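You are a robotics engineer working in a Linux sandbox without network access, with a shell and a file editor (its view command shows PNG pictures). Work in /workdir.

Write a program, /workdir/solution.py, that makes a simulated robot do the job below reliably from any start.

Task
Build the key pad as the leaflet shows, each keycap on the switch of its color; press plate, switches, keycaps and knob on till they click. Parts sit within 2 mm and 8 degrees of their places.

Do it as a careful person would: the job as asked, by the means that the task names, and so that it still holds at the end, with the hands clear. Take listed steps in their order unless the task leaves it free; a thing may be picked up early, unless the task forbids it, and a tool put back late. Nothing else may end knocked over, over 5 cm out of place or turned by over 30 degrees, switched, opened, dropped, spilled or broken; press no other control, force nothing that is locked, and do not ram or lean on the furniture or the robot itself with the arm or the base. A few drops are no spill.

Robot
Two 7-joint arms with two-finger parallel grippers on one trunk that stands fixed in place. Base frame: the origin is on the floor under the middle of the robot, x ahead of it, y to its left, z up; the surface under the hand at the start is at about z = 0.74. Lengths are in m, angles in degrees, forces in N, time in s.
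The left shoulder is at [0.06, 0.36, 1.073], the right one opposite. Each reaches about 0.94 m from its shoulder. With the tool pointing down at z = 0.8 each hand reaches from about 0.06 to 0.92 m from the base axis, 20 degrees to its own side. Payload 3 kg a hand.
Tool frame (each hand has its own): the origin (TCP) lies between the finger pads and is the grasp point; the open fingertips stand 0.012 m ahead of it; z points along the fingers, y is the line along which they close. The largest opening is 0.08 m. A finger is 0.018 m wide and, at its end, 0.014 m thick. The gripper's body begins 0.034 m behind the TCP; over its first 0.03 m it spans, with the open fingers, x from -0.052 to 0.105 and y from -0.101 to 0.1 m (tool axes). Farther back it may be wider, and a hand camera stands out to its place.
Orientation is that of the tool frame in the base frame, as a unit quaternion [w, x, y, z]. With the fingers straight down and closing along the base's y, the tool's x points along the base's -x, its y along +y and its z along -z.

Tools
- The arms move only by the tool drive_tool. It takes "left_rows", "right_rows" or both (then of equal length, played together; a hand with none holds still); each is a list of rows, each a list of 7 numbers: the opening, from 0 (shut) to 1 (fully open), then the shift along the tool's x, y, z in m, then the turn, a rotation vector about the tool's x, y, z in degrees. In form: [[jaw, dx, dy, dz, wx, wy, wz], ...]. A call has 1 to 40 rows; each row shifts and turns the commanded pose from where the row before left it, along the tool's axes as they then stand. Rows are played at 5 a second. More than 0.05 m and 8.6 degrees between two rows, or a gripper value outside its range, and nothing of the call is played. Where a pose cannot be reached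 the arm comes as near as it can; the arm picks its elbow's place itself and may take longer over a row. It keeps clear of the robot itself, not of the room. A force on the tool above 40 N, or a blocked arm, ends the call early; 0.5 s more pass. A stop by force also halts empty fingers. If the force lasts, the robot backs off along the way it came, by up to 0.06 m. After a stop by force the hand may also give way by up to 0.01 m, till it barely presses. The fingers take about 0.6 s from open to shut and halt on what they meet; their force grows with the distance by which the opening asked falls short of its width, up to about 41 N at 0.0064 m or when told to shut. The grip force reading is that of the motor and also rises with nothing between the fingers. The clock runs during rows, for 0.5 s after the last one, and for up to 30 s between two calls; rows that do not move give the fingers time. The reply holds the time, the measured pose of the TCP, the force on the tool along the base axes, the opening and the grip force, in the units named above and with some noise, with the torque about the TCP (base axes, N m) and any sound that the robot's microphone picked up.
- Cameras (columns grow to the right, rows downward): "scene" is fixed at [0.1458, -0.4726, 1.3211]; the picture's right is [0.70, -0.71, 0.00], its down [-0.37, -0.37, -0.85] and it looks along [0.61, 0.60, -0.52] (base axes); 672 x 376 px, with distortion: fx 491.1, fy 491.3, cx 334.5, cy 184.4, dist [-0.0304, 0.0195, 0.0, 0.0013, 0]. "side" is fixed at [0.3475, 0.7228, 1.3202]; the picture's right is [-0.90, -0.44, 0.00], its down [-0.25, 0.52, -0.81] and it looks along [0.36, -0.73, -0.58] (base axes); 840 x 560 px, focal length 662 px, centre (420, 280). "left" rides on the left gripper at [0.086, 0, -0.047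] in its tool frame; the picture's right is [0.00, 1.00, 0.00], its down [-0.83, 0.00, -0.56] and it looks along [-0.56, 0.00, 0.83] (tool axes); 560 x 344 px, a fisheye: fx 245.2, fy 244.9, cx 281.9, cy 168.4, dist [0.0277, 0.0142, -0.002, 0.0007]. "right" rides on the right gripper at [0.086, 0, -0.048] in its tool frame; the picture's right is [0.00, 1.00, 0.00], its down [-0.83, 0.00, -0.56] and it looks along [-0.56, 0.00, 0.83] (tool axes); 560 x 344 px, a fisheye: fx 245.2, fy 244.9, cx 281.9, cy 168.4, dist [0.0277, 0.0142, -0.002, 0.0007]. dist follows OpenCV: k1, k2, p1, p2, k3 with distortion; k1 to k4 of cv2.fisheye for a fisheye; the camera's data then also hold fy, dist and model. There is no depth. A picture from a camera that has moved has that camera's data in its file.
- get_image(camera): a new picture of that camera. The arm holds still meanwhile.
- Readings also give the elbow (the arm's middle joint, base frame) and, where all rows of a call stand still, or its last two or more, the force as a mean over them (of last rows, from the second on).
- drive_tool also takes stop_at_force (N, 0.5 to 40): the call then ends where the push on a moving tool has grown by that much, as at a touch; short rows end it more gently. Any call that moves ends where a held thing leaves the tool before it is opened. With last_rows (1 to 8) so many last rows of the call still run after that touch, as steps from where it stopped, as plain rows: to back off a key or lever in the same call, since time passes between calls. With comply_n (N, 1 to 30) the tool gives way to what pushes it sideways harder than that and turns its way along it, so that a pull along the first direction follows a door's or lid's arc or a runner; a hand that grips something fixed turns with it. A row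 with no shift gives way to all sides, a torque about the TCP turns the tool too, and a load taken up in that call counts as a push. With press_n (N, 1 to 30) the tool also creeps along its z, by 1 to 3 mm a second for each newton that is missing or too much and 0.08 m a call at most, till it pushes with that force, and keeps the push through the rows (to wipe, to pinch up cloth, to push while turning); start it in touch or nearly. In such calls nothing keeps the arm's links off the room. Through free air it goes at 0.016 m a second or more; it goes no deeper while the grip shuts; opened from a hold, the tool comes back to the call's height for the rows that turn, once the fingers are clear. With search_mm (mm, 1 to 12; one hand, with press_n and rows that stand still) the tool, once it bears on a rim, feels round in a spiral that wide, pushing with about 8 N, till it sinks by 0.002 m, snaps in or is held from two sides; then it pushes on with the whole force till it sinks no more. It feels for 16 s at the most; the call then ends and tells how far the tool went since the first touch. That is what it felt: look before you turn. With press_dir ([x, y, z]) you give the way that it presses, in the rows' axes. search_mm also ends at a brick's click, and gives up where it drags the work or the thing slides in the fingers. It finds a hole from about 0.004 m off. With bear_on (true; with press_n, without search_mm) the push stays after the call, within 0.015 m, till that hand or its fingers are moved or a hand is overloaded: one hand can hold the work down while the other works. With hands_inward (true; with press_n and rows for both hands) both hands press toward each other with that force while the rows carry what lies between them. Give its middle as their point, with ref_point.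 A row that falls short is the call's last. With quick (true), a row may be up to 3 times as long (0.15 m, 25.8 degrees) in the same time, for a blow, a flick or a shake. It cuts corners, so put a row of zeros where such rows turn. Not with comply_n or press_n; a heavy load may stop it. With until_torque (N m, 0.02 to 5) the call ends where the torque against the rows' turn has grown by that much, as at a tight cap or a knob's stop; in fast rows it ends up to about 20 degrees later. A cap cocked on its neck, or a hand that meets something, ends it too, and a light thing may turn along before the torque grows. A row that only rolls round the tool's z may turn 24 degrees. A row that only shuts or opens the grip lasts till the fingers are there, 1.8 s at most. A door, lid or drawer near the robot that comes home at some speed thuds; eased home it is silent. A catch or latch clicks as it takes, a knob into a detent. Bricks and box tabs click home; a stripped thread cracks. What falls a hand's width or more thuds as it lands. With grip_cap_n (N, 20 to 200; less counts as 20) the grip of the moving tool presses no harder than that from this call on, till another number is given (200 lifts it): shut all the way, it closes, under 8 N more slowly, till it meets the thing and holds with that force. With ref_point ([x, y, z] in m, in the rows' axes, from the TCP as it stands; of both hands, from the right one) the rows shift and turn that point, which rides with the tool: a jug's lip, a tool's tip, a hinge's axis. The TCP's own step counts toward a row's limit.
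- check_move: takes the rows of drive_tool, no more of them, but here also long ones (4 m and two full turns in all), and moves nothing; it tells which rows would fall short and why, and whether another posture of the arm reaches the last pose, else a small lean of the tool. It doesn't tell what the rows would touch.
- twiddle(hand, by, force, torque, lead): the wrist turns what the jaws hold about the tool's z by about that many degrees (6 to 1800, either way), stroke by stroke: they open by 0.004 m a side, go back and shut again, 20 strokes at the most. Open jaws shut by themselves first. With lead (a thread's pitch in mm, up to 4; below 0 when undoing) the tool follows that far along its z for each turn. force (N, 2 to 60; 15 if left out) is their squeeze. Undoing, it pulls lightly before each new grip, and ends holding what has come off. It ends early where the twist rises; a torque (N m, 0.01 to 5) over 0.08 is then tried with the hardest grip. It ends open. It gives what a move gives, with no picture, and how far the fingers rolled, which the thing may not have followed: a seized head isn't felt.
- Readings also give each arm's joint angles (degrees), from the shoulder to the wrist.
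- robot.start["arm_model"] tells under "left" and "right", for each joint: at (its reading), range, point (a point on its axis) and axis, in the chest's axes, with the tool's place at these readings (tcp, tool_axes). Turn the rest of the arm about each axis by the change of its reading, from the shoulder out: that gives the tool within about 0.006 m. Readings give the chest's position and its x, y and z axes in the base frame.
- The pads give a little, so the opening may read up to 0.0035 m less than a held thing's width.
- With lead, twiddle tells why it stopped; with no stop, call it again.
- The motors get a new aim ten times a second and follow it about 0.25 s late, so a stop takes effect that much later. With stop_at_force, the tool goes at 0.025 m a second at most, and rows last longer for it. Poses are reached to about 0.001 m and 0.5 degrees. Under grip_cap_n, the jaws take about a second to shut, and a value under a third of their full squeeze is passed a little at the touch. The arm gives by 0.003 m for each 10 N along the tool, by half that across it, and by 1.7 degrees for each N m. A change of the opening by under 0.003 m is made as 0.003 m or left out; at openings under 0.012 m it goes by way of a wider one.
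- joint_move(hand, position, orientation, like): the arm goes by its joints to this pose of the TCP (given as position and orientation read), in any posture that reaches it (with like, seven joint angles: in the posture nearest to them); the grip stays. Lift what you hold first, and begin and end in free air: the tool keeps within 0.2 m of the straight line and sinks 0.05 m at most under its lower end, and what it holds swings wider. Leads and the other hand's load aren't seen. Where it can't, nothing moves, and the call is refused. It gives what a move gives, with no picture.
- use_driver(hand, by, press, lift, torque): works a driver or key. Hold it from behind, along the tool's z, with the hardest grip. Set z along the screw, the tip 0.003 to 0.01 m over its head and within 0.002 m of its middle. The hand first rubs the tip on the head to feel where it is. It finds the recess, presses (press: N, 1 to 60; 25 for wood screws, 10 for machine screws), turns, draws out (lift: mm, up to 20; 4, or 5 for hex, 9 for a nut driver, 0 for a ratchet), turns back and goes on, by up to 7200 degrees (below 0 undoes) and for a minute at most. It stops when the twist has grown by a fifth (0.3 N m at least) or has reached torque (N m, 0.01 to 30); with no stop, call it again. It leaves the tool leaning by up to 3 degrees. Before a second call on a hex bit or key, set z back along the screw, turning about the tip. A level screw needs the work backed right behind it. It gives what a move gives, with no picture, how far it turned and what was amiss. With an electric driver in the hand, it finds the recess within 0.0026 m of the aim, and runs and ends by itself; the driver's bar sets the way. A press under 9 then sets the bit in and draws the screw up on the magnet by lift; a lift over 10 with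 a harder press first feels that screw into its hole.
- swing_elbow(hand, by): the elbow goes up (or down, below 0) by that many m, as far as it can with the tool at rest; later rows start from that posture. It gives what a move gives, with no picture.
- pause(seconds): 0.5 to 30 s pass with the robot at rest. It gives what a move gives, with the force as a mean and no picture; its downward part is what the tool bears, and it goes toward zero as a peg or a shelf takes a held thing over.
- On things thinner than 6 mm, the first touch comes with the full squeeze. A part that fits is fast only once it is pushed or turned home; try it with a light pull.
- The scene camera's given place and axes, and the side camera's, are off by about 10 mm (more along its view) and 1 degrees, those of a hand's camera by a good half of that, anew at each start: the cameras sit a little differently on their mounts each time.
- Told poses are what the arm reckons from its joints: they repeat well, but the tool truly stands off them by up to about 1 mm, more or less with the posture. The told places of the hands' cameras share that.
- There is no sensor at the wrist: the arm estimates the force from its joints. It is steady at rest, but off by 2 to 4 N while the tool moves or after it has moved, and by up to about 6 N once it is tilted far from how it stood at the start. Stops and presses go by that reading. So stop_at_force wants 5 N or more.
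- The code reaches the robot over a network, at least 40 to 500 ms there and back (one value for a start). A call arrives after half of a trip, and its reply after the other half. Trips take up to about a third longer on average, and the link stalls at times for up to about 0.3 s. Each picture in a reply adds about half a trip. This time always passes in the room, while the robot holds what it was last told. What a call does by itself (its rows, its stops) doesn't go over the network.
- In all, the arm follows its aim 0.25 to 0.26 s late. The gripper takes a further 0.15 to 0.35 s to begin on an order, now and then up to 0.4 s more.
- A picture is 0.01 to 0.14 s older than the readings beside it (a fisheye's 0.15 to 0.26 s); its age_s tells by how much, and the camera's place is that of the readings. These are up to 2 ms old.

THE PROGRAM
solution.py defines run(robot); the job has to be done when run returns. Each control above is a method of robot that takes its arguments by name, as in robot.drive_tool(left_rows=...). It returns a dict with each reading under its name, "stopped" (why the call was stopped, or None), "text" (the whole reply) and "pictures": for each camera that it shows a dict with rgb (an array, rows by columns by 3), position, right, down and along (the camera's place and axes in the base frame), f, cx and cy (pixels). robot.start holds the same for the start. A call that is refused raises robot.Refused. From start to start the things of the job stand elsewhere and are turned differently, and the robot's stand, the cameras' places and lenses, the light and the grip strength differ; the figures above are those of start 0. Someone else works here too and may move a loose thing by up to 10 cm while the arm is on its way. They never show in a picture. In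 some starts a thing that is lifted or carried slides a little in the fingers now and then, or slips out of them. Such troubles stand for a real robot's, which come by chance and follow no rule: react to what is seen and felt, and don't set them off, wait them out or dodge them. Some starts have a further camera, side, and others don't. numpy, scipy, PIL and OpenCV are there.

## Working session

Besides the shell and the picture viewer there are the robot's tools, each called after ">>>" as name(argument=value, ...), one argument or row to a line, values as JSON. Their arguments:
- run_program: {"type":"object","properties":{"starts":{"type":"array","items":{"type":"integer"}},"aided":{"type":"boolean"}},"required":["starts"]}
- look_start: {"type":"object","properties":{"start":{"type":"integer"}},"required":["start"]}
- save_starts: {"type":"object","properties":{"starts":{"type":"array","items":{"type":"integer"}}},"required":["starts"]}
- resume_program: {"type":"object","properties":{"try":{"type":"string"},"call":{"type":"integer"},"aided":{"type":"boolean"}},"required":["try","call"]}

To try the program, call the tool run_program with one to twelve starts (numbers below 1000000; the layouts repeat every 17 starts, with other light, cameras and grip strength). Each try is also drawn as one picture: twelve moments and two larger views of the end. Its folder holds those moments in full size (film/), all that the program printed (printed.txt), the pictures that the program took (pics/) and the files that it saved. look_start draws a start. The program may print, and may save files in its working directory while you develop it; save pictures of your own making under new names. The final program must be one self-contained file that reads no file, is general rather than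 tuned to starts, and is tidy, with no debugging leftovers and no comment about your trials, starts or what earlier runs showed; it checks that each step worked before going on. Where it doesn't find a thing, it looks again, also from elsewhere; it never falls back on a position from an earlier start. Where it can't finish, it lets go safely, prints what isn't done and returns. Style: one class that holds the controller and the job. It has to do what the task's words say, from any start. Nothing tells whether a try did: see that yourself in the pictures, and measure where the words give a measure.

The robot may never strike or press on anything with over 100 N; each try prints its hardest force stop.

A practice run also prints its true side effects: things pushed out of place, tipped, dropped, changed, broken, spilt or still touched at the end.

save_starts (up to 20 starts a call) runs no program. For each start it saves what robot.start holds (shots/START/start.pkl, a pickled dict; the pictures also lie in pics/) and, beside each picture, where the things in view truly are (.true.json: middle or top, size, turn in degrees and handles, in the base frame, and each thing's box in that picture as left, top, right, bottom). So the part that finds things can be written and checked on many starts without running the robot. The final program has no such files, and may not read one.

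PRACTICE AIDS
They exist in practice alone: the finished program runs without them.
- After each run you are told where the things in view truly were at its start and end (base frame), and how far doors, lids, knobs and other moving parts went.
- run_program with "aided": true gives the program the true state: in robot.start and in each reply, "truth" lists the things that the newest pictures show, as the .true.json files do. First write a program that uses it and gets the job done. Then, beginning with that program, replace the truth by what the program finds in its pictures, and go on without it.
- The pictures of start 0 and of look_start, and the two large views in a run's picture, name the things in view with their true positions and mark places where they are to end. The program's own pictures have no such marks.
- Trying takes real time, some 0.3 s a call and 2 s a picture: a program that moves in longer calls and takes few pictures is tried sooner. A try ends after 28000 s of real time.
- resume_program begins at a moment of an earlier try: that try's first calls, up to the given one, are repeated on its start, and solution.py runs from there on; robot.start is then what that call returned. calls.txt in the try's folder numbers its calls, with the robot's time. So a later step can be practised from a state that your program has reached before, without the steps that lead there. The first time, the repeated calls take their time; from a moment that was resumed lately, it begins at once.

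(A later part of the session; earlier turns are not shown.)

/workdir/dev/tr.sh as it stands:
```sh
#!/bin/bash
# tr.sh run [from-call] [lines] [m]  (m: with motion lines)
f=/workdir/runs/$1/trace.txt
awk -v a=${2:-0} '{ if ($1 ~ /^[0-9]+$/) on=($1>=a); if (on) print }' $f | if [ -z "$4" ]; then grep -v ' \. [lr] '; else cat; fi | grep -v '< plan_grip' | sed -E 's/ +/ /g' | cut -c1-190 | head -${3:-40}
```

```bash
cd /workdir; sed -n 1195,1222p runs/084_start41/trace.txt | sed -E 's/ +/ /g' | cut -c1-150; echo ...; sed -n 1395,1466p runs/084_start41/trace.txt | sed -E 's/ +/ /g' | cut -c1-150; echo ...; sed -n '1565,$p' runs/084_start41/trace.txt | grep -v ' \. r' | sed -E 's/ +/ /g' | cut -c1-150 | head -70
```

```text
 795 129 1657 . r 6 [ 676.9 -153.6 794.4] F [-1.6 -0.5 -0.4] w17.2 
 796 129 1659 . r 1 [ 678.4 -153.4 794.7] F [-1.3 -0.7 0.1] w17.2 
 797 129 1660 . r 1 [ 678.3 -153.2 793.3] F [-1.4 -1. -0. ] w17.2 
 798 129 1661 . r 1 [ 678.4 -153. 794.5] F [-1.3 -1.2 0.1] w17.2 
 799 129 1664 . r 6 [ 679.3 -153.3 788.2] F [-1.6 -1.9 6.9] w17.2 stopped in row 8 (right hand): the force on the tool changed
 800 129 1667 . r 11 [ 679.3 -153.4 788. ] F [-0.6 -0.5 2.8] w17.2 
 801 129 1668 . r 2 [ 679.5 -153.9 787.8] F [-2.6 -1.4 8.1] w17.2 
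 802 129 1673 . r 19 [ 679.5 -153.7 788.1] F [-1.4 -0.8 4.8] w17.2 
 803 129 1675 . r 2 [ 679.3 -153.8 786.7] F [-2.7 -1.7 9. ] w17.2 
 804 129 1676 . r 1 [ 679.2 -153.6 786.5] F [-0.6 -1.3 5.3] w17.2 
 804 129 1676 < feel_in True (0.0s)
 804 129 1676 > push [<tool [ 678.05 -153.17 785.03] y149.6 t165.1 s0.00>]
 805 129 1677 . r 0 [ 679.2 -153.6 786.5] F [-0.7 -1.3 5.3] w17.2 
 806 129 1679 . r 1 [ 679.3 -153.6 786.5] F [-1.9 -1.8 9. ] w17.2 
 807 129 1680 . r 1 [ 679.4 -153.5 786.1] F [-3.4 -2. 12.4] w17.2 
 808 129 1681 . r 1 [ 679.4 -153.4 786. ] F [-2.3 -2.6 14. ] w17.2 
 809 129 1683 . r 1 [ 679.4 -153.5 785.8] F [-2.5 -1.3 17.3] w17.2 
 810 129 1684 . r 2 [ 679.5 -153.4 786. ] F [-0.4 -1.5 5.6] w17.2 
 810 129 1684 < push False (0.0s)
 811 129 1687 . r 0 [ 679.7 -153.1 786.9] F [-0.8 -1.6 1.1] w19.0 ['heard: pop'] 
 812 129 1689 . r 5 [ 679.6 -153.5 811.3] F [ 0. -0.9 -1.4] w19.0 
 812 129 1689 > take [orange keycap]
 812 129 1689 < plan_grip orange keycap None (0.8s)
 812 129 1689 > inspect [orange keycap, 18.69]
 813 129 1693 . r 8 [ 742.7 -177.1 827.8] F [-2.4 0.5 0.1] w36.0 
 815 130 1696 . r 4 [ 691.4 -103.6 826.5] F [-0.4 -0.2 -0.4] w36.0 
 816 131 1696 < track left tray True <tray [709.82 46.3 740.08] y-0.0 t0.1 s1.00> (0.0s)
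 816 131 1696 < scan 
...
 927 144 1936 < pick None <knob [-0.65 -0.02 18.4 ] y-134.9 t179.8 s0.00> (0.1s)
 927 144 1936 > insert []
 927 144 1936 > line_up []
 928 144 1941 . r 19 [ 739.6 -167.2 851.7] F [-1.3 0.6 0.9] w19.9 
 929 144 1941 * swing_elbow right [ -5. 46. 26. 88. -24. 51. -105.] -> [ 2. 44. 17. 88. -16. 50. -110.] [-0.8 0.1 0.5]
 930 144 1945 . r 4 [ 739.4 -167.2 821.3] F [-0.9 -0. -0. ] w19.9 
 931 145 1945 < track plate True <plate [ 699.35 -142.72 764.1 ] y-30.9 t0.5 s0.90> (0.1s)
 931 145 1945 < line_up <tool [ 739.11 -166.63 786.88] y-45.7 t179.4 s0.00> (0.2s)
 931 145 1945 > feel_in [<tool [ 739.11 -166.63 786.88] y-45.7 t179.4 s0.00>, False]
 932 145 1947 . r 5 [ 739.8 -166.5 801.9] F [-1.2 0.6 -0.4] w19.9 
 933 145 1949 . r 1 [ 738.1 -166.3 800.2] F [-1.4 0.8 0.7] w19.9 
 934 145 1950 . r 1 [ 739.1 -166.8 801.1] F [-1.2 0.9 1.1] w19.9 
 935 145 1952 . r 4 [ 740.1 -167.4 797.4] F [-1.7 0.8 1.2] w19.9 stopped in row 5 (right hand): the force on the tool changed
 936 145 1955 . r 11 [ 740.6 -167.7 796. ] F [-2.2 -1.1 0.2] w19.9 
 937 145 1956 . r 2 [ 740.1 -167.7 794.3] F [ 0.4 -0.9 1.6] w19.9 
 937 145 1956 < feel_in True (0.0s)
 937 145 1956 > push [<tool [ 739.11 -166.63 786.88] y-45.7 t179.4 s0.00>]
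 938 145 1958 . r 0 [ 740.1 -167.6 794.3] F [ 0.9 -1. 1.7] w19.9 
 939 145 1959 . r 1 [ 740.5 -167.7 791.7] F [-0.2 -0.5 0.3] w19.9 
 940 145 1960 . r 1 [ 740.5 -167.7 789.9] F [-1.5 0.2 0.3] w19.9 
 941 145 1962 . r 1 [ 740.3 -167.7 788.5] F [ 0.3 -0.2 1.6] w19.9 
 942 145 1963 . r 1 [ 740.1 -167.7 788.2] F [-0.1 -0.5 3.2] w19.9 
 943 145 1964 . r 1 [ 740.2 -167.7 788.1] F [-1.9 -1.1 7.1] w19.9 
 944 145 1966 . r 1 [ 740.1 -167.7 788. ] F [ 1.1 -0.4 9.6] w19.9 
 945 145 1967 . r 1 [ 740. -167.9 787. ] F [-0.1 -0.6 12.4] w19.9 ['heard: snap'] 
 946 145 1968 . r 1 [ 740.1 -167.9 787. ] F [-3.4 -2.5 16. ] w19.9 
 947 145 1970 . r 1 [ 740.1 -167.9 787. ] F [-0.9 -1.8 18.7] w19.9 
 948 145 1971 . r 1 [ 740.1 -167.8 787. ] F [-2.6 -2.4 22.3] w19.9 
 949 145 1972 . r 1 [ 740.1 -167.8 786.9] F [-2.7 -1.5 25.5] w19.9 
 950 145 1974 . r 1 [ 740.1 -167.8 786.9] F [-1.8 -2.3 28.5] w19.9 
 951 145 1975 . r 1 [ 740. -167.7 786.9] F [ 0.5 -2. 31.2] w19.9 
 952 145 1976 . r 1 [ 740. -167.7 786.9] F [-1.3 -2.3 34.7] w19.9 
 953 145 1979 . r 6 [ 740.3 -167.6 786.9] F [-5.4 -0.7 2.5] w19.9 
 953 145 1979 < push True (0.1s)
 954 145 1981 . r 0 [ 740.3 -167.6 787. ] F [-1.1 1.2 0.4] w25.9 
 955 145 1983 . r 5 [ 741. -167.1 815.1] F [-1.7 -0.2 -1.3] w25.9 
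 955 145 1983 > verify []
 955 145 1983 > check_board []
 956 145 1988 . r 19 [ 719.9 -172.6 878.8] F [-0.3 -0.6 0.8] w25.9 
 957 145 1990 . r 2 [ 720.4 -172.6 849.4] F [-1.2 -0.1 -1.9] w25.9 
 958 146 1990 < match plate <plate [ 699.34 -142.68 764.58] y-30.5 t0.2 s0.88> (0.2s)
 959 146 1992 . r 4 [ 697.3 -106.7 849.1] F [-2.5 0.4 -0.7] w25.9 
 960 147 1992 < match plate <plate [ 699.13 -142.7 764.47] y-30.5 t0.3 s0.79> (0.3s)
 960 147 1992 > force_back [<tool [ 740.8 -167.14 784.66] y149.5 t180.0 s0.00>, [-861.19 508.27 2.95], 0.0208]
 961 147 1997 . r 8 [ 741.7 -166.7 810. ] F [-1.1 0.9 0.2] w32.9 
 962 147 1999 . r 3 [ 740.9 -167.3 799.8] F [-0.9 1.1 0.1] w32.9 
 963 147 2002 . r 8 [ 740.5 -166.9 784.9] F [-2. 0.7 -0.5] w32.9 
 964 147 2004 . r 0 [ 740.5 -167.1 784.9] F [-1.8 0.6 -0.3] w20.0 
 965 147 2005 . r 0 [ 740.5 -167.1 784.9] F [-1.8 0.9 -0.3] w19.7 
 966 147 2006 . r 1 [ 740.5 -167.1 784.9] F [-1. -0.2 2.9] w19.7 
 967 147 2008 . r 1 [ 740.4 -167.1 784.9] F [1.8 0.5 5.1] w19.7 
 968 147 2009 . r 1 [ 740.4 -167.1 784.9] F [ 0.4 -2. 8.9] w19.7 
 969 147 2010 . r 1 [ 740.3 -167. 784.9] F [ 5.4 -1.7 10.6] w19.7 
 970 147 2012 . r 1 [ 740.2 -167. 784.9] F [ 6.5 -4.6 13.7] w19.7 
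 971 147 2013 . r 1 [ 740.1 -166.9 784.9] F [ 6.6 -3.5 16.8] w19.7 
 972 147 2014 . r 1 [ 739.7 -166.6 784.7] F [12. -5.1 18.2] w19.6 
 973 147 2016 . r 1 [ 739.6 -166.5 784.6] F [ 8.3 -7.6 22.8] w19.6 
 974 147 2017 . r 1 [ 738.2 -165.8 782.4] F [ 9.8 -8.2 23.1] w19.7 
 975 147 2024 . r 1 [ 737.6 -165.4 782.3] F [12.4 -7.2 23. ] w19.7 
 976 147 2025 . r 1 [ 735.6 -164.2 779.5] F [11.5 -6.7 22.8] w19.9 
 977 147 2027 . r 1 [ 735.5 -164.2 779.5] F [12.8 -7.6 25.3] w19.9 
 978 147 2034 . r 1 [ 734.6 -163.5 779.6] F [16.2 -8.7 26.1] w19.9 
 979 147 2041 . r 1 [ 733.9 -163.1 779.5] F [ 14.1 -10.4 29.5] w19.8 
 980 147 2048 . r 1 [ 730.3 -161.1 779.4] F [12.3 -7.9 28.4] w19.8 
 981 147 2050 . r 8 [ 730.2 -161. 779.6] F [2. 2.4 1. ] w19.8 
 982 147 2052 . r 0 [ 729.5 -161.5 778.9] F [-1.1 2.3 0. ] w32.8 
 983 147 2054 . r 5 [ 730. -161.5 808.8] F [-2. 1.2 -2.5] w32.8 
 983 147 2054 ! check_board RuntimeError('the board has jammed off its place')
 983 147 2054 > recover []
 983 147 2054 > check_board []
 984 147 2057 . r 10 [ 720. -172.8 879.2] F [-1.7 0.7 -0.1] w32.8 
 985 147 2059 . r 2 [ 720.3 -172.3 849.6] F [-2.5 1.3 -0.6] w32.8 
...
1074 153 2308 ! check_board RuntimeError('the board has jammed off its place')
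1074 153 2308 > recover []
1074 153 2308 > check_board []
1077 154 2312 < match plate <plate [ 679.62 -128.94 764.51] y-28.7 t0.2 s0.89> (0.2s)
1079 155 2315 < match plate <plate [ 679.46 -129.02 764.46] y-28.7 t0.2 s0.80> (0.2s)
1079 155 2315 > force_back [<tool [ 721.1 -151.74 784.69] y151.3 t180.0 s0.00>, [-876.73 480.98 2.73], 0.0208]
1103 155 2378 ! check_board RuntimeError('the board has jammed off its place')
1103 155 2378 > recover []
1103 155 2378 > check_board []
1106 156 2383 < match plate <plate [ 676.46 -127.02 764.58] y-28.4 t0.1 s0.89> (0.2s)
1108 157 2386 < match plate <plate [ 676.18 -127.04 764.56] y-28.4 t0.2 s0.84> (0.2s)
1108 157 2386 > force_back [<tool [ 718.08 -149.57 784.68] y151.6 t180.0 s0.00>, [-879.24 476.38 2.69], 0.0208]
1133 157 2441 ! check_board RuntimeError('the board has jammed off its place')
1133 157 2441 > recover []
1133 157 2441 > check_board []
1136 158 2446 < match plate <plate [ 674.28 -126.03 765.61] y-28.5 t0.1 s0.88> (0.2s)
1138 159 2449 < match plate <plate [ 673.93 -126.05 766.04] y-28.5 t0.3 s0.83> (0.2s)
1138 159 2449 > review [<red keycap [-39. 15. 6.6] y-0.0 t0.0 s0.00>]
1138 159 2449 > locate [plate, 20.86]
1140 160 2452 < match plate <plate [ 674.29 -126.2 765.84] y-28.5 t0.2 s0.87> (0.2s)
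1142 161 2455 < track plate True <plate [ 674.26 -126.12 765.64] y-28.6 t0.1 s0.81> (0.2s)
1142 161 2455 < locate <plate [ 674.26 -126.12 765.64] y-28.6 t0.1 s0.81> (0.5s)
1142 161 2455 > press [<red keycap [-39. 15. 6.6] y-0.0 t0.0 s0.00>]
1146 161 2464 > push [<tool [647.2 -94.3 794.49] y151.4 t180.0 s0.00>, 2]
1162 161 2485 < push False (0.1s)
1163 161 2487 < press False (0.1s)
1163 161 2487 > review [<yellow keycap [-13. 15. 6.6] y-0.0 t0.0 s0.00>]
1163 161 2487 > locate [plate, 20.85]
1166 162 2492 < match plate <plate [ 673.96 -126.11 764.5 ] y-28.6 t0.1 s0.87> (0.2s)
1168 163 2494 < track plate True <plate [ 673.93 -126.14 764.49] y-28.6 t0.2 s0.84> (0.2s)
1168 163 2494 < locate <plate [ 673.93 -126.14 764.49] y-28.6 t0.2 s0.84> (0.5s)
1168 163 2494 > press [<yellow keycap [-13. 15. 6.6] y-0.0 t0.0 s0.00>]
1173 163 2504 > push [<tool [ 669.75 -106.73 793.29] y151.4 t180.0 s0.00>, 2]
1189 163 2526 < push False (0.1s)
1190 163 2528 < press False (0.1s)
1190 163 2528 > review [<blue keycap [13. 15. 6.6] y-0.0 t0.0 s0.00>]
1190 163 2528 > locate [plate, 20.86]
1193 164 2532 < match plate <plate [ 674.32 -126.01 764.59] y-28.7 t0.1 s0.88> (0.2s)
1195 165 2535 < track plate True <plate [ 674.24 -126.03 764.48] y-28.7 t0.2 s0.81> (0.3s)
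1195 165 2535 < locate <plate [ 674.24 -126.03 764.48] y-28.7 t0.2 s0.81> (0.6s)
1195 165 2535 > press [<blue keycap [13. 15. 6.6] y-0.0 t0.0 s0.00>]
1199 165 2544 > push [<tool [ 692.87 -119.15 793.27] y151.3 t180.0 s0.00>, 2]
1215 165 2566 < push False (0.1s)
1216 165 2568 < press False (0.1s)
1216 165 2568 > review [<green keycap [-39. -15. 6.6] y-0.0 t0.0 s0.00>]
1216 165 2568 > locate [plate, 20.86]
1219 166 2573 < match plate <plate [ 674.28 -126.08 764.46] y-28.6 t0.2 s0.86> (0.2s)
1221 167 2575 < track plate True <plate [ 674.34 -125.88 764.19] y-28.7 t0.0 s0.81> (0.3s)
1221 167 2575 < locate <plate [ 674.34 -125.88 764.19] y-28.7 t0.0 s0.81> (0.5s)
1221 167 2575 > press [<green keycap [-39. -15. 6.6] y-0.0 t0.0 s0.00>]
1225 167 2585 > push [<tool [ 632.94 -120.31 793. ] y151.3 t180.0 s0.00>, 2]
1238 167 2603 < push True (0.1s)
1239 167 2605 < press True (0.1s)
1239 167 2605 > review [<purple keycap [ 13. -15. 6.6] y-0.0 t0.0 s0.00>]
1239 167 2605 > locate [plate, 20.87]
1242 168 2610 < match plate <plate [ 674.86 -125.94 764.47] y-28.6 t0.1 s0.88> (0.2s)
1244 169 2612 < track plate True <plate [ 674.83 -125.85 764.33] y-28.7 t0.0 s0.81> (0.2s)
1244 169 2612 < locate <plate [ 674.83 -125.85 764.33] y-28.7 t0.0 s0.81> (0.5s)
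1244 169 2612 > press [<purple keycap [ 13. -15. 6.6] y-0.0 t0.0 s0.00>]
1247 169 2620 > push [<tool [ 679.01 -145.25 793.14] y151.3 t180.0 s0.00>, 2]
1262 169 2640 < push False (0.1s)
1263 169 2642 < press False (0.1s)
1263 169 2642 > review [<orange keycap [-13. -15. 6.6] y-0.0 t0.0 s0.00>]
1263 169 2642 > locate [plate, 20.86]
1266 170 2646 < match plate <plate [ 674.66 -125.52 764.35] y-28.7 t0.1 s0.87> (0.2s)
1268 171 2649 < track plate True <plate [ 674.5 -125.74 764.55] y-28.7 t0.2 s0.84> (0.3s)
1268 171 2649 < locate <plate [ 674.5 -125.74 764.55] y-28.7 t0.2 s0.84> (0.5s)
1268 171 2649 > press [<orange keycap [-13. -15. 6.6] y-0.0 t0.0 s0.00>]
1272 171 2658 > push [<tool [ 655.94 -132.67 793.4 ] y151.3 t180.0 s0.00>, 2]
1287 171 2678 < push False (0.0s)
```

View /workdir/runs/084_start43/pics/000_right.png

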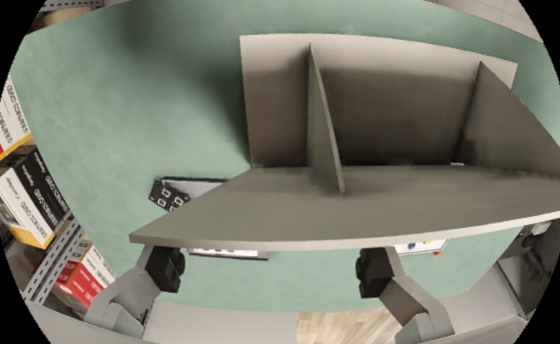

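```bash
cd /workdir; for r in 41 46; do echo == $r; grep -E "heard|> (review|force_back|insert|finish) " runs/084_start$r/trace.txt | sed -E 's/ +/ /g' | cut -c1-110 | awk '$1>480' ; done
```

```text
== 41
 491 79 1016 > insert []
 508 80 1046 . r 1 [ 672.6 -111.9 787.2] F [-3.8 -3.3 20.5] w16.6 ['heard: snap'] 
 560 88 1165 > insert []
 572 89 1186 . r 1 [ 695.3 -124.6 785.6] F [-2.6 -0.1 16.1] w16.9 ['heard: snap'] 
 589 92 1218 > insert []
 602 93 1240 . r 1 [ 718.5 -137.7 785.7] F [-3. 0.1 15.7] w16.9 ['heard: snap'] 
 643 99 1322 > insert []
 654 100 1340 . r 1 [ 659. -137. 785.6] F [-2.5 -3.2 11.8] w16.9 ['heard: snap'] 
 673 103 1374 > insert []
 686 104 1395 . r 1 [ 704.2 -161.6 785.6] F [ 2.1 -0.6 17.4] w16.9 ['heard: snap'] 
 790 128 1646 > insert []
 811 129 1687 . r 0 [ 679.7 -153.1 786.9] F [-0.8 -1.6 1.1] w19.0 ['heard: pop'] 
 816 131 1696 > finish [orange keycap]
 830 131 1724 . r 1 [ 680.6 -148.1 793.5] F [-3.8 -2.9 16.4] w0.0 ['heard: snap'] 
 927 144 1936 > insert []
 945 145 1967 . r 1 [ 740. -167.9 787. ] F [-0.1 -0.6 12.4] w19.9 ['heard: snap'] 
 960 147 1992 > force_back [<tool [ 740.8 -167.14 784.66] y149.5 t180.0 s0.00>, [-861.19 508.27 2.95], 0.0208]
 988 149 2062 > force_back [<tool [ 734.79 -162.35 784.5 ] y149.9 t180.0 s0.00>, [-864.92 501.91 3.22], 0.0208
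1017 151 2144 > force_back [<tool [ 730.15 -158.98 784.53] y150.3 t180.0 s0.00>, [-868.5 495.67 4.93], 0.0208]
1048 153 2224 > force_back [<tool [ 726.75 -155.6 784.52] y150.8 t180.0 s0.00>, [-872.32 488.92 3.35], 0.0208]
1079 155 2315 > force_back [<tool [ 721.1 -151.74 784.69] y151.3 t180.0 s0.00>, [-876.73 480.98 2.73], 0.0208]
1108 157 2386 > force_back [<tool [ 718.08 -149.57 784.68] y151.6 t180.0 s0.00>, [-879.24 476.38 2.69], 0.0208
1138 159 2449 > review [<red keycap [-39. 15. 6.6] y-0.0 t0.0 s0.00>]
1163 161 2487 > review [<yellow keycap [-13. 15. 6.6] y-0.0 t0.0 s0.00>]
1190 163 2528 > review [<blue keycap [13. 15. 6.6] y-0.0 t0.0 s0.00>]
1216 165 2568 > review [<green keycap [-39. -15. 6.6] y-0.0 t0.0 s0.00>]
1233 167 2595 . r 1 [ 632.5 -120.7 793.2] F [-5.9 -1.2 21.4] w0.0 ['heard: snap'] 
1236 167 2599 . r 1 [ 632.3 -120.6 793.1] F [-3.2 -0.7 31.1] w0.0 ['heard: pop'] 
1239 167 2605 > review [<purple keycap [ 13. -15. 6.6] y-0.0 t0.0 s0.00>]
1263 169 2642 > review [<orange keycap [-13. -15. 6.6] y-0.0 t0.0 s0.00>]
1288 171 2680 > review [<knob [46. -0. 4.] y-0.0 t0.0 s0.00>]
1319 175 2728 > review [<red keycap [-39. 15. 6.6] y-0.0 t0.0 s0.00>]
1346 177 2769 > review [<yellow keycap [-13. 15. 6.6] y-0.0 t0.0 s0.00>]
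1372 179 2808 > review [<blue keycap [13. 15. 6.6] y-0.0 t0.0 s0.00>]
1399 181 2849 > review [<green keycap [-39. -15. 6.6] y-0.0 t0.0 s0.00>]
== 46
 485 82 934 . r 1 [ 685.5 -121.5 777.5] F [-2.1 -2.3 12.9] w12.6 ['heard: snap'] 
 503 85 966 > insert []
 517 86 986 . r 1 [ 743. -140. 785.] F [ 1.9 -0.1 13.5] w16.9 ['heard: snap'] 
 593 96 1156 > insert []
 607 97 1177 . r 1 [ 714.9 -145.3 784.7] F [-0.4 -1.5 20.3] w16.9 ['heard: snap'] 
 646 103 1243 > insert []
 659 104 1262 . r 1 [ 689.9 -150.7 784.8] F [-1. -1.9 21.4] w16.9 ['heard: snap'] 
 729 114 1398 > insert []
 741 115 1416 . r 1 [ 735.1 -110.1 785.3] F [ 0.5 -0.9 10. ] w16.9 ['heard: snap'] 
 814 125 1557 > insert []
 827 126 1575 . r 1 [ 682.9 -120.4 784.7] F [-4.4 -2.9 18.6] w16.9 ['heard: snap'] 
 830 126 1581 . r 5 [ 682.6 -119.6 813.1] F [-0.6 0. -0.6] w18.5 ['heard: pop'] 
 933 140 1815 > insert []
 954 141 1850 . r 1 [ 707.6 -110. 785.2] F [-4.2 -5.3 19.8] w16.7 ['heard: snap'] 
 956 141 1854 . r 0 [ 707.4 -109.9 786.6] F [-1.8 -1.2 0.4] w18.7 ['heard: pop'] 
1029 151 2005 > insert []
1047 152 2031 . r 1 [ 651.6 -141.9 783. ] F [ 1.5 -0.5 10.2] w20.0 ['heard: snap'] 
1058 154 2045 > force_back [<tool [ 650.98 -141.04 784.22] y-167.0 t180.0 s0.00>, [975.62 218.98 -14.69], 0.02
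1084 156 2121 > force_back [<tool [ 656.06 -138.16 784.78] y-167.5 t180.0 s0.00>, [976.74 214.25 -8.29], 0.020
1111 158 2199 > force_back [<tool [ 660.9 -135.93 784.82] y-168.0 t180.0 s0.00>, [978.45 206.35 -6.83], 0.0208
1137 160 2274 > force_back [<tool [ 666.28 -134.12 784.34] y-168.1 t180.0 s0.00>, [979.06 203.48 -5.51], 0.020
1164 162 2346 > force_back [<tool [ 671.34 -132.95 784.58] y-168.0 t180.0 s0.00>, [978.91 204.16 -7.87], 0.020
1191 164 2422 > force_back [<tool [ 676.64 -130.75 784.79] y-168.4 t180.0 s0.00>, [980.04 198.61 -8.24], 0.020
1217 166 2498 > force_back [<tool [ 682.14 -128.96 784.71] y-168.7 t180.0 s0.00>, [980.84 194.76 -4.14], 0.020
1240 168 2548 > force_back [<tool [ 684.71 -128.07 784.65] y-168.9 t180.0 s0.00>, [981.67 190.4 -8.74], 0.0208
1262 168 2614 > review [<red keycap [-39. 15. 6.6] y-0.0 t0.0 s0.00>]
1288 170 2646 > review [<yellow keycap [-13. 15. 6.6] y-0.0 t0.0 s0.00>]
1313 172 2677 > review [<blue keycap [13. 15. 6.6] y-0.0 t0.0 s0.00>]
1340 174 2709 > review [<green keycap [-39. -15. 6.6] y-0.0 t0.0 s0.00>]
1369 176 2744 > review [<purple keycap [ 13. -15. 6.6] y-0.0 t0.0 s0.00>]
1393 178 2773 > review [<orange keycap [-13. -15. 6.6] y-0.0 t0.0 s0.00>]
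1408 180 2791 . r 1 [747.7 -99.4 793.5] F [-2. -1.6 20.8] w0.0 ['heard: snap'] 
1409 180 2792 . r 1 [747.5 -99.9 792.5] F [-2.6 -3.2 22.5] w0.0 ['heard: snap'] 
```

>>> save_starts(
  starts=[1000,1001,1002,1003,1004,1005,1006,1007,1008,1009,1010,1011,1012,1013,1014,1015,1016,1017,1018,43],
)

```text
shots/1000: start.pkl, pics/000_scene.true.json, pics/000_right.true.json, pics/000_left.true.json, pics/000_side.true.json
shots/1001: start.pkl, pics/000_scene.true.json, pics/000_right.true.json, pics/000_left.true.json, pics/000_side.true.json
shots/1002: start.pkl, pics/000_scene.true.json, pics/000_right.true.json, pics/000_left.true.json, pics/000_side.true.json
shots/1003: start.pkl, pics/000_scene.true.json, pics/000_right.true.json, pics/000_left.true.json, pics/000_side.true.json
shots/1004: start.pkl, pics/000_scene.true.json, pics/000_right.true.json, pics/000_left.true.json, pics/000_side.true.json
shots/1005: start.pkl, pics/000_scene.true.json, pics/000_right.true.json, pics/000_left.true.json, pics/000_side.true.json
shots/1006: start.pkl, pics/000_scene.true.json, pics/000_right.true.json, pics/000_left.true.json, pics/000_side.true.json
shots/1007: start.pkl, pics/000_scene.true.json, pics/000_right.true.json, pics/000_left.true.json, pics/000_side.true.json
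shots/1008: start.pkl, pics/000_scene.true.json, pics/000_right.true.json, pics/000_left.true.json, pics/000_side.true.json
shots/1009: start.pkl, pics/000_scene.true.json, pics/000_right.true.json, pics/000_left.true.json, pics/000_side.true.json
shots/1010: start.pkl, pics/000_scene.true.json, pics/000_right.true.json, pics/000_left.true.json, pics/000_side.true.json
shots/1011: start.pkl, pics/000_scene.true.json, pics/000_right.true.json, pics/000_left.true.json, pics/000_side.true.json
shots/1012: start.pkl, pics/000_scene.true.json, pics/000_right.true.json, pics/000_left.true.json, pics/000_side.true.json
shots/1013: start.pkl, pics/000_scene.true.json, pics/000_right.true.json, pics/000_left.true.json, pics/000_side.true.json
shots/1014: start.pkl, pics/000_scene.true.json, pics/000_right.true.json, pics/000_left.true.json, pics/000_side.true.json
shots/1015: start.pkl, pics/000_scene.true.json, pics/000_right.true.json, pics/000_left.true.json, pics/000_side.true.json
shots/1016: start.pkl, pics/000_scene.true.json, pics/000_right.true.json, pics/000_left.true.json, pics/000_side.true.json
shots/1017: start.pkl, pics/000_scene.true.json, pics/000_right.true.json, pics/000_left.true.json, pics/000_side.true.json
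shots/1018: start.pkl, pics/000_scene.true.json, pics/000_right.true.json, pics/000_left.true.json, pics/000_side.true.json
shots/43: start.pkl, pics/000_scene.true.json, pics/000_right.true.json, pics/000_left.true.json, pics/000_side.true.json
```

```bash
cd /workdir; dev/tr.sh 084_start46 812 28 m; echo ...; dev/tr.sh 084_start46 932 36 m; echo; dev/tr.sh 084_start41 788 10 m;  dev/tr.sh 084_start41 812 40 m
```

```text
 812 125 1554 . r 0 [672.8 74. 757.7] F [-0.4 -0.2 -1.8] w17.3 
 813 125 1555 . r 5 [672.7 73.8 782.1] F [-1. 0.4 -1.8] w17.3 
 814 125 1557 . r 0 [672.7 73.9 782.1] F [-1.3 0.4 -2. ] w16.9 
 814 125 1557 < pick None <purple keycap [ 0.04 0. 14.6 ] y-90.0 t179.8 s0.00> (0.1s)
 814 125 1557 > insert []
 814 125 1557 > line_up []
 815 125 1561 . r 15 [ 683.6 -120.7 819.7] F [-0.2 0.3 -0.4] w16.9 
 816 126 1561 < track plate True <plate [ 698.19 -132.01 764.5 ] y-167.8 t0.1 s0.90> (0.1s)
 816 126 1561 < line_up <tool [ 682.29 -120.03 785.7 ] y-77.8 t179.9 s0.00> (0.2s)
 816 126 1561 > feel_in [<tool [ 682.29 -120.03 785.7 ] y-77.8 t179.9 s0.00>, False]
 817 126 1564 . r 6 [ 682.7 -119.7 792.6] F [ 0. -0. -0.5] w16.9 
 818 126 1565 . r 4 [ 683. -120.1 786.9] F [-1.6 0.5 -0.1] w16.9 
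 819 126 1566 . r 1 [ 682.4 -120.1 787.8] F [-0.6 -0.6 -1.4] w16.9 
 819 126 1566 < feel_in True (0.0s)
 819 126 1566 > push [<tool [ 682.29 -120.03 785.7 ] y-77.8 t179.9 s0.00>]
 820 126 1567 . r 0 [ 682.4 -120.1 787.8] F [-1.9 -0.5 -0.6] w16.9 
 821 126 1568 . r 1 [ 682.4 -120.3 786.6] F [-1.9 0. 0.3] w16.9 
 822 126 1570 . r 1 [ 682.7 -120.2 786.4] F [-2.1 -0.3 2.7] w16.9 
 823 126 1571 . r 1 [ 682.8 -120.1 786.4] F [-3. -2.3 6.6] w16.9 
 824 126 1572 . r 1 [ 682.9 -120.1 786.2] F [-4.8 -3.4 10.3] w16.9 
 825 126 1573 . r 1 [ 682.8 -120.2 786.1] F [-3.2 -0.4 13.1] w16.9 
 826 126 1574 . r 1 [ 682.8 -120.1 786.1] F [-4.9 -1. 16.8] w16.9 
 827 126 1575 . r 1 [ 682.9 -120.4 784.7] F [-4.4 -2.9 18.6] w16.9 ['heard: snap'] 
 828 126 1577 . r 3 [ 682.9 -120.2 784.7] F [ 1.6 -1.8 -1.2] w16.9 
 828 126 1577 < push True (0.0s)
 829 126 1579 . r 0 [ 682.9 -120.2 784.8] F [-0.6 -0.2 -0.5] w18.7 
 830 126 1581 . r 5 [ 682.6 -119.6 813.1] F [-0.6 0. -0.6] w18.5 ['heard: pop'] 
 830 126 1581 > take [orange keycap]
...
 932 140 1814 . r 5 [706.3 51.6 781.2] F [-1.4 0.1 -1.2] w17.3 
 933 140 1815 . r 0 [706.3 51.6 781.1] F [-1.4 0. -1.3] w16.7 
 933 140 1815 < pick None <orange keycap [-0.08 -0. 14.3 ] y-90.0 t179.9 s0.00> (0.1s)
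 933 140 1815 > insert []
 933 140 1815 > line_up []
 934 140 1820 . r 20 [ 706.7 -111.3 849.8] F [ 0.3 0.4 -0.7] w16.7 
 935 140 1820 * swing_elbow right [ 41. 44. -21. 90. -0. 51. 13.] -> [ 31. 43. -9. 89. -10. 52. 19.] [0.5 0.2 0.5]
 936 140 1823 . r 4 [ 707.6 -111.1 819.9] F [-0.6 -0.5 -0.2] w16.7 
 937 141 1823 < track plate True <plate [ 698.46 -130.77 764.81] y-167.4 t0.2 s0.81> (0.1s)
 937 141 1823 < line_up <tool [ 707.08 -109.71 785.21] y-167.4 t165.1 s0.00> (0.2s)
 937 141 1823 > feel_in [<tool [ 707.08 -109.71 785.21] y-167.4 t165.1 s0.00>, True]
 938 141 1825 . r 6 [ 707. -110.6 793.8] F [ 0.7 -0.2 -1.1] w16.7 
 939 141 1826 . r 1 [ 706.3 -109.8 793.6] F [-0.4 0. -0.6] w16.7 
 940 141 1827 . r 1 [ 706.9 -109.1 794.6] F [-0.3 -0.5 -1.2] w16.7 
 941 141 1828 . r 1 [ 707.8 -109.8 794.4] F [-1.2 -0.3 -0.7] w16.7 
 942 141 1830 . r 1 [ 706.7 -110.3 794.5] F [-0.9 0.1 -1.3] w16.7 
 943 141 1832 . r 6 [ 707.5 -110.4 787.6] F [ 0.6 -0.3 4.4] w16.7 
 944 141 1835 . r 11 [ 707.2 -110.4 787.7] F [ 3.5 -1.2 2.3] w16.7 
 945 141 1836 . r 2 [ 707.3 -110.2 787.4] F [ 1.9 -2.2 7.4] w16.7 
 946 141 1841 . r 19 [ 707. -110.3 787.5] F [-0.4 -1.1 4. ] w16.7 
 947 141 1842 . r 2 [ 707.1 -110.1 787.1] F [-1.4 -1.6 8.7] w16.7 
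 948 141 1843 . r 1 [ 707. -110.2 787.3] F [-0.6 -1.4 5.9] w16.7 
 948 141 1843 < feel_in True (0.0s)
 948 141 1843 > push [<tool [ 707.08 -109.71 785.21] y-167.4 t165.1 s0.00>]
 949 141 1844 . r 0 [ 707. -110.2 787.3] F [-0.6 -1.4 6. ] w16.7 
 950 141 1845 . r 1 [ 707.1 -110. 787.1] F [-1.5 -1.6 8.8] w16.7 
 951 141 1846 . r 1 [ 707.3 -109.7 786. ] F [-3. -1.8 10. ] w16.7 
 952 141 1848 . r 1 [ 707.1 -109.7 786. ] F [-0.5 -2.7 12.2] w16.7 
 953 141 1849 . r 1 [ 707.2 -109.7 785.8] F [-1.4 -3.4 15.7] w16.7 
 954 141 1850 . r 1 [ 707.6 -110. 785.2] F [-4.2 -5.3 19.8] w16.7 ['heard: snap'] 
 955 141 1851 . r 3 [ 707.7 -110. 785.4] F [-4. -3.5 6.7] w16.7 
 955 141 1851 < push True (0.0s)
 956 141 1854 . r 0 [ 707.4 -109.9 786.6] F [-1.8 -1.2 0.4] w18.7 ['heard: pop'] 
 957 141 1856 . r 5 [ 707.1 -110.1 809.8] F [-0.1 0.7 -1.3] w18.7 
 957 141 1856 > take [knob]
 957 141 1856 > inspect [knob, 66.06]

 788 128 1642 . r 0 [672. 74.8 758.3] F [-0.8 1.2 -0.4] w17.2 
 789 128 1645 . r 5 [672.2 75.2 782.2] F [-1.9 0.5 -0.3] w17.2 
 790 128 1646 . r 0 [672.1 75.2 782.1] F [-1.7 0.3 -0.3] w17.2 
 790 128 1646 < pick None <orange keycap [ 0.32 0. 14.5 ] y-90.0 t179.8 s0.00> (0.1s)
 790 128 1646 > insert []
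 790 128 1646 > line_up []
 791 128 1651 . r 22 [ 678.7 -153.4 849.9] F [-0.9 0.2 0.6] w17.2 
 792 128 1651 * swing_elbow right [ 32. 33. -15. 110. 36. 31. 20.] -> [ 32. 33. -15. 110. 36. 31. 20.] [ 0. 0.1 -0.2]
 793 128 1654 . r 4 [ 679.6 -153. 820.5] F [-0.5 -0.8 -0.1] w17.2 
 794 129 1654 < track plate True <plate [ 698.31 -143.37 764.31] y-30.5 t0.4 s0.88> (0.1s)
 812 129 1689 . r 5 [ 679.6 -153.5 811.3] F [ 0. -0.9 -1.4] w19.0 
 812 129 1689 > take [orange keycap]
 812 129 1689 > inspect [orange keycap, 18.69]
 813 129 1693 . r 8 [ 742.7 -177.1 827.8] F [-2.4 0.5 0.1] w36.0 
 815 130 1696 . r 4 [ 691.4 -103.6 826.5] F [-0.4 -0.2 -0.4] w36.0 
 816 131 1696 < track left tray True <tray [709.82 46.3 740.08] y-0.0 t0.1 s1.00> (0.0s)
 816 131 1696 < scan 
 <orange keycap [ 680.88 -149.17 772.2 ] y60.8 t0.0 s0.95> (6.1s)
 816 131 1696 < inspect (6.2s)
 816 131 1696 < track plate True <plate [ 699.48 -142.98 764.51] y-30.9 t0.1 s0.81> (0.2s)
 816 131 1696 < is_seated orange keycap True (0.2s)
 816 131 1696 > finish [orange keycap]
 816 131 1696 > press [<orange keycap [ 680.88 -149.17 772.2 ] y60.8 t0.0 s0.95>]
 817 131 1705 . r 10 [ 680.1 -149.5 843.2] F [-2.7 0.5 -0.8] w0.0 
 818 131 1705 * swing_elbow right [ 40. 38. -23. 102. 21. 44. 37.] -> [ 33. 37. -15. 103. 14. 43. 41.] [0.1 0.2 0.2]
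 819 131 1709 . r 2 [ 680.8 -149.6 813.3] F [-0.5 0.2 -1.5] w0.0 
 820 131 1711 . r 4 [ 681.4 -149.7 797.6] F [-1.4 -0.7 -0.8] w0.0 
 821 131 1712 . r 1 [ 680.6 -148.2 797.6] F [-1.5 -0.4 -0.7] w0.0 
 822 131 1713 . r 1 [ 679.8 -149.1 797.5] F [-1.1 -0.5 -0.6] w0.0 
 823 131 1715 . r 1 [ 681. -149.7 797.3] F [-1.3 -0.9 -0.7] w0.0 
 824 131 1716 . r 2 [ 680.4 -148.2 794.8] F [-1.6 -0.8 -0.1] w0.0 
 824 131 1716 > push [<tool [ 680.65 -149.16 793.35] y149.1 t180.0 s0.00>, 2]
 825 131 1717 . r 0 [ 680.5 -148.2 794.8] F [-1.6 -0.7 -0.1] w0.0 
 826 131 1719 . r 1 [ 680.6 -148.2 794.7] F [-2.7 -1.3 3.1] w0.0 
 827 131 1720 . r 1 [ 680.7 -148.2 794.6] F [-4.8 -1.9 7.1] w0.0 
 828 131 1721 . r 1 [ 680.6 -148.2 794.5] F [-3.2 -1.5 10.1] w0.0 
 829 131 1723 . r 1 [ 680.7 -148.1 794.3] F [-4.6 -2. 13.9] w0.0 
 830 131 1724 . r 1 [ 680.6 -148.1 793.5] F [-3.8 -2.9 16.4] w0.0 ['heard: snap'] 
 831 131 1725 . r 1 [ 680.5 -148.3 793.4] F [-1.3 -0.2 18.9] w0.0 
 832 131 1727 . r 1 [ 680.6 -148.2 793.4] F [-4.3 -2.1 23.2] w0.0 
 833 131 1728 . r 1 [ 680.5 -148.2 793.4] F [-2.3 -1.7 26.1] w0.0 
 834 131 1729 . r 1 [ 680.6 -148.1 793.3] F [-3.7 -2.3 30. ] w0.0 
 835 131 1731 . r 1 [ 680.5 -148.2 793.3] F [-2.2 -1.8 32.9] w0.0 
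 836 131 1733 . r 5 [ 680.7 -148.2 793.7] F [-1.1 -0.8 0.7] w0.0 
 836 131 1733 < push True (0.1s)
 837 131 1735 . r 5 [ 680.9 -148.7 821. ] F [-1.7 -0.2 -1.3] w0.0 
 837 131 1735 < press True (0.1s)
 837 131 1735 > take [knob]
 837 131 1735 > inspect [knob, 61.84]
 838 131 1738 . r 10 [721.1 57.2 831.5] F [-0.9 1.2 0.4] w36.0 
```

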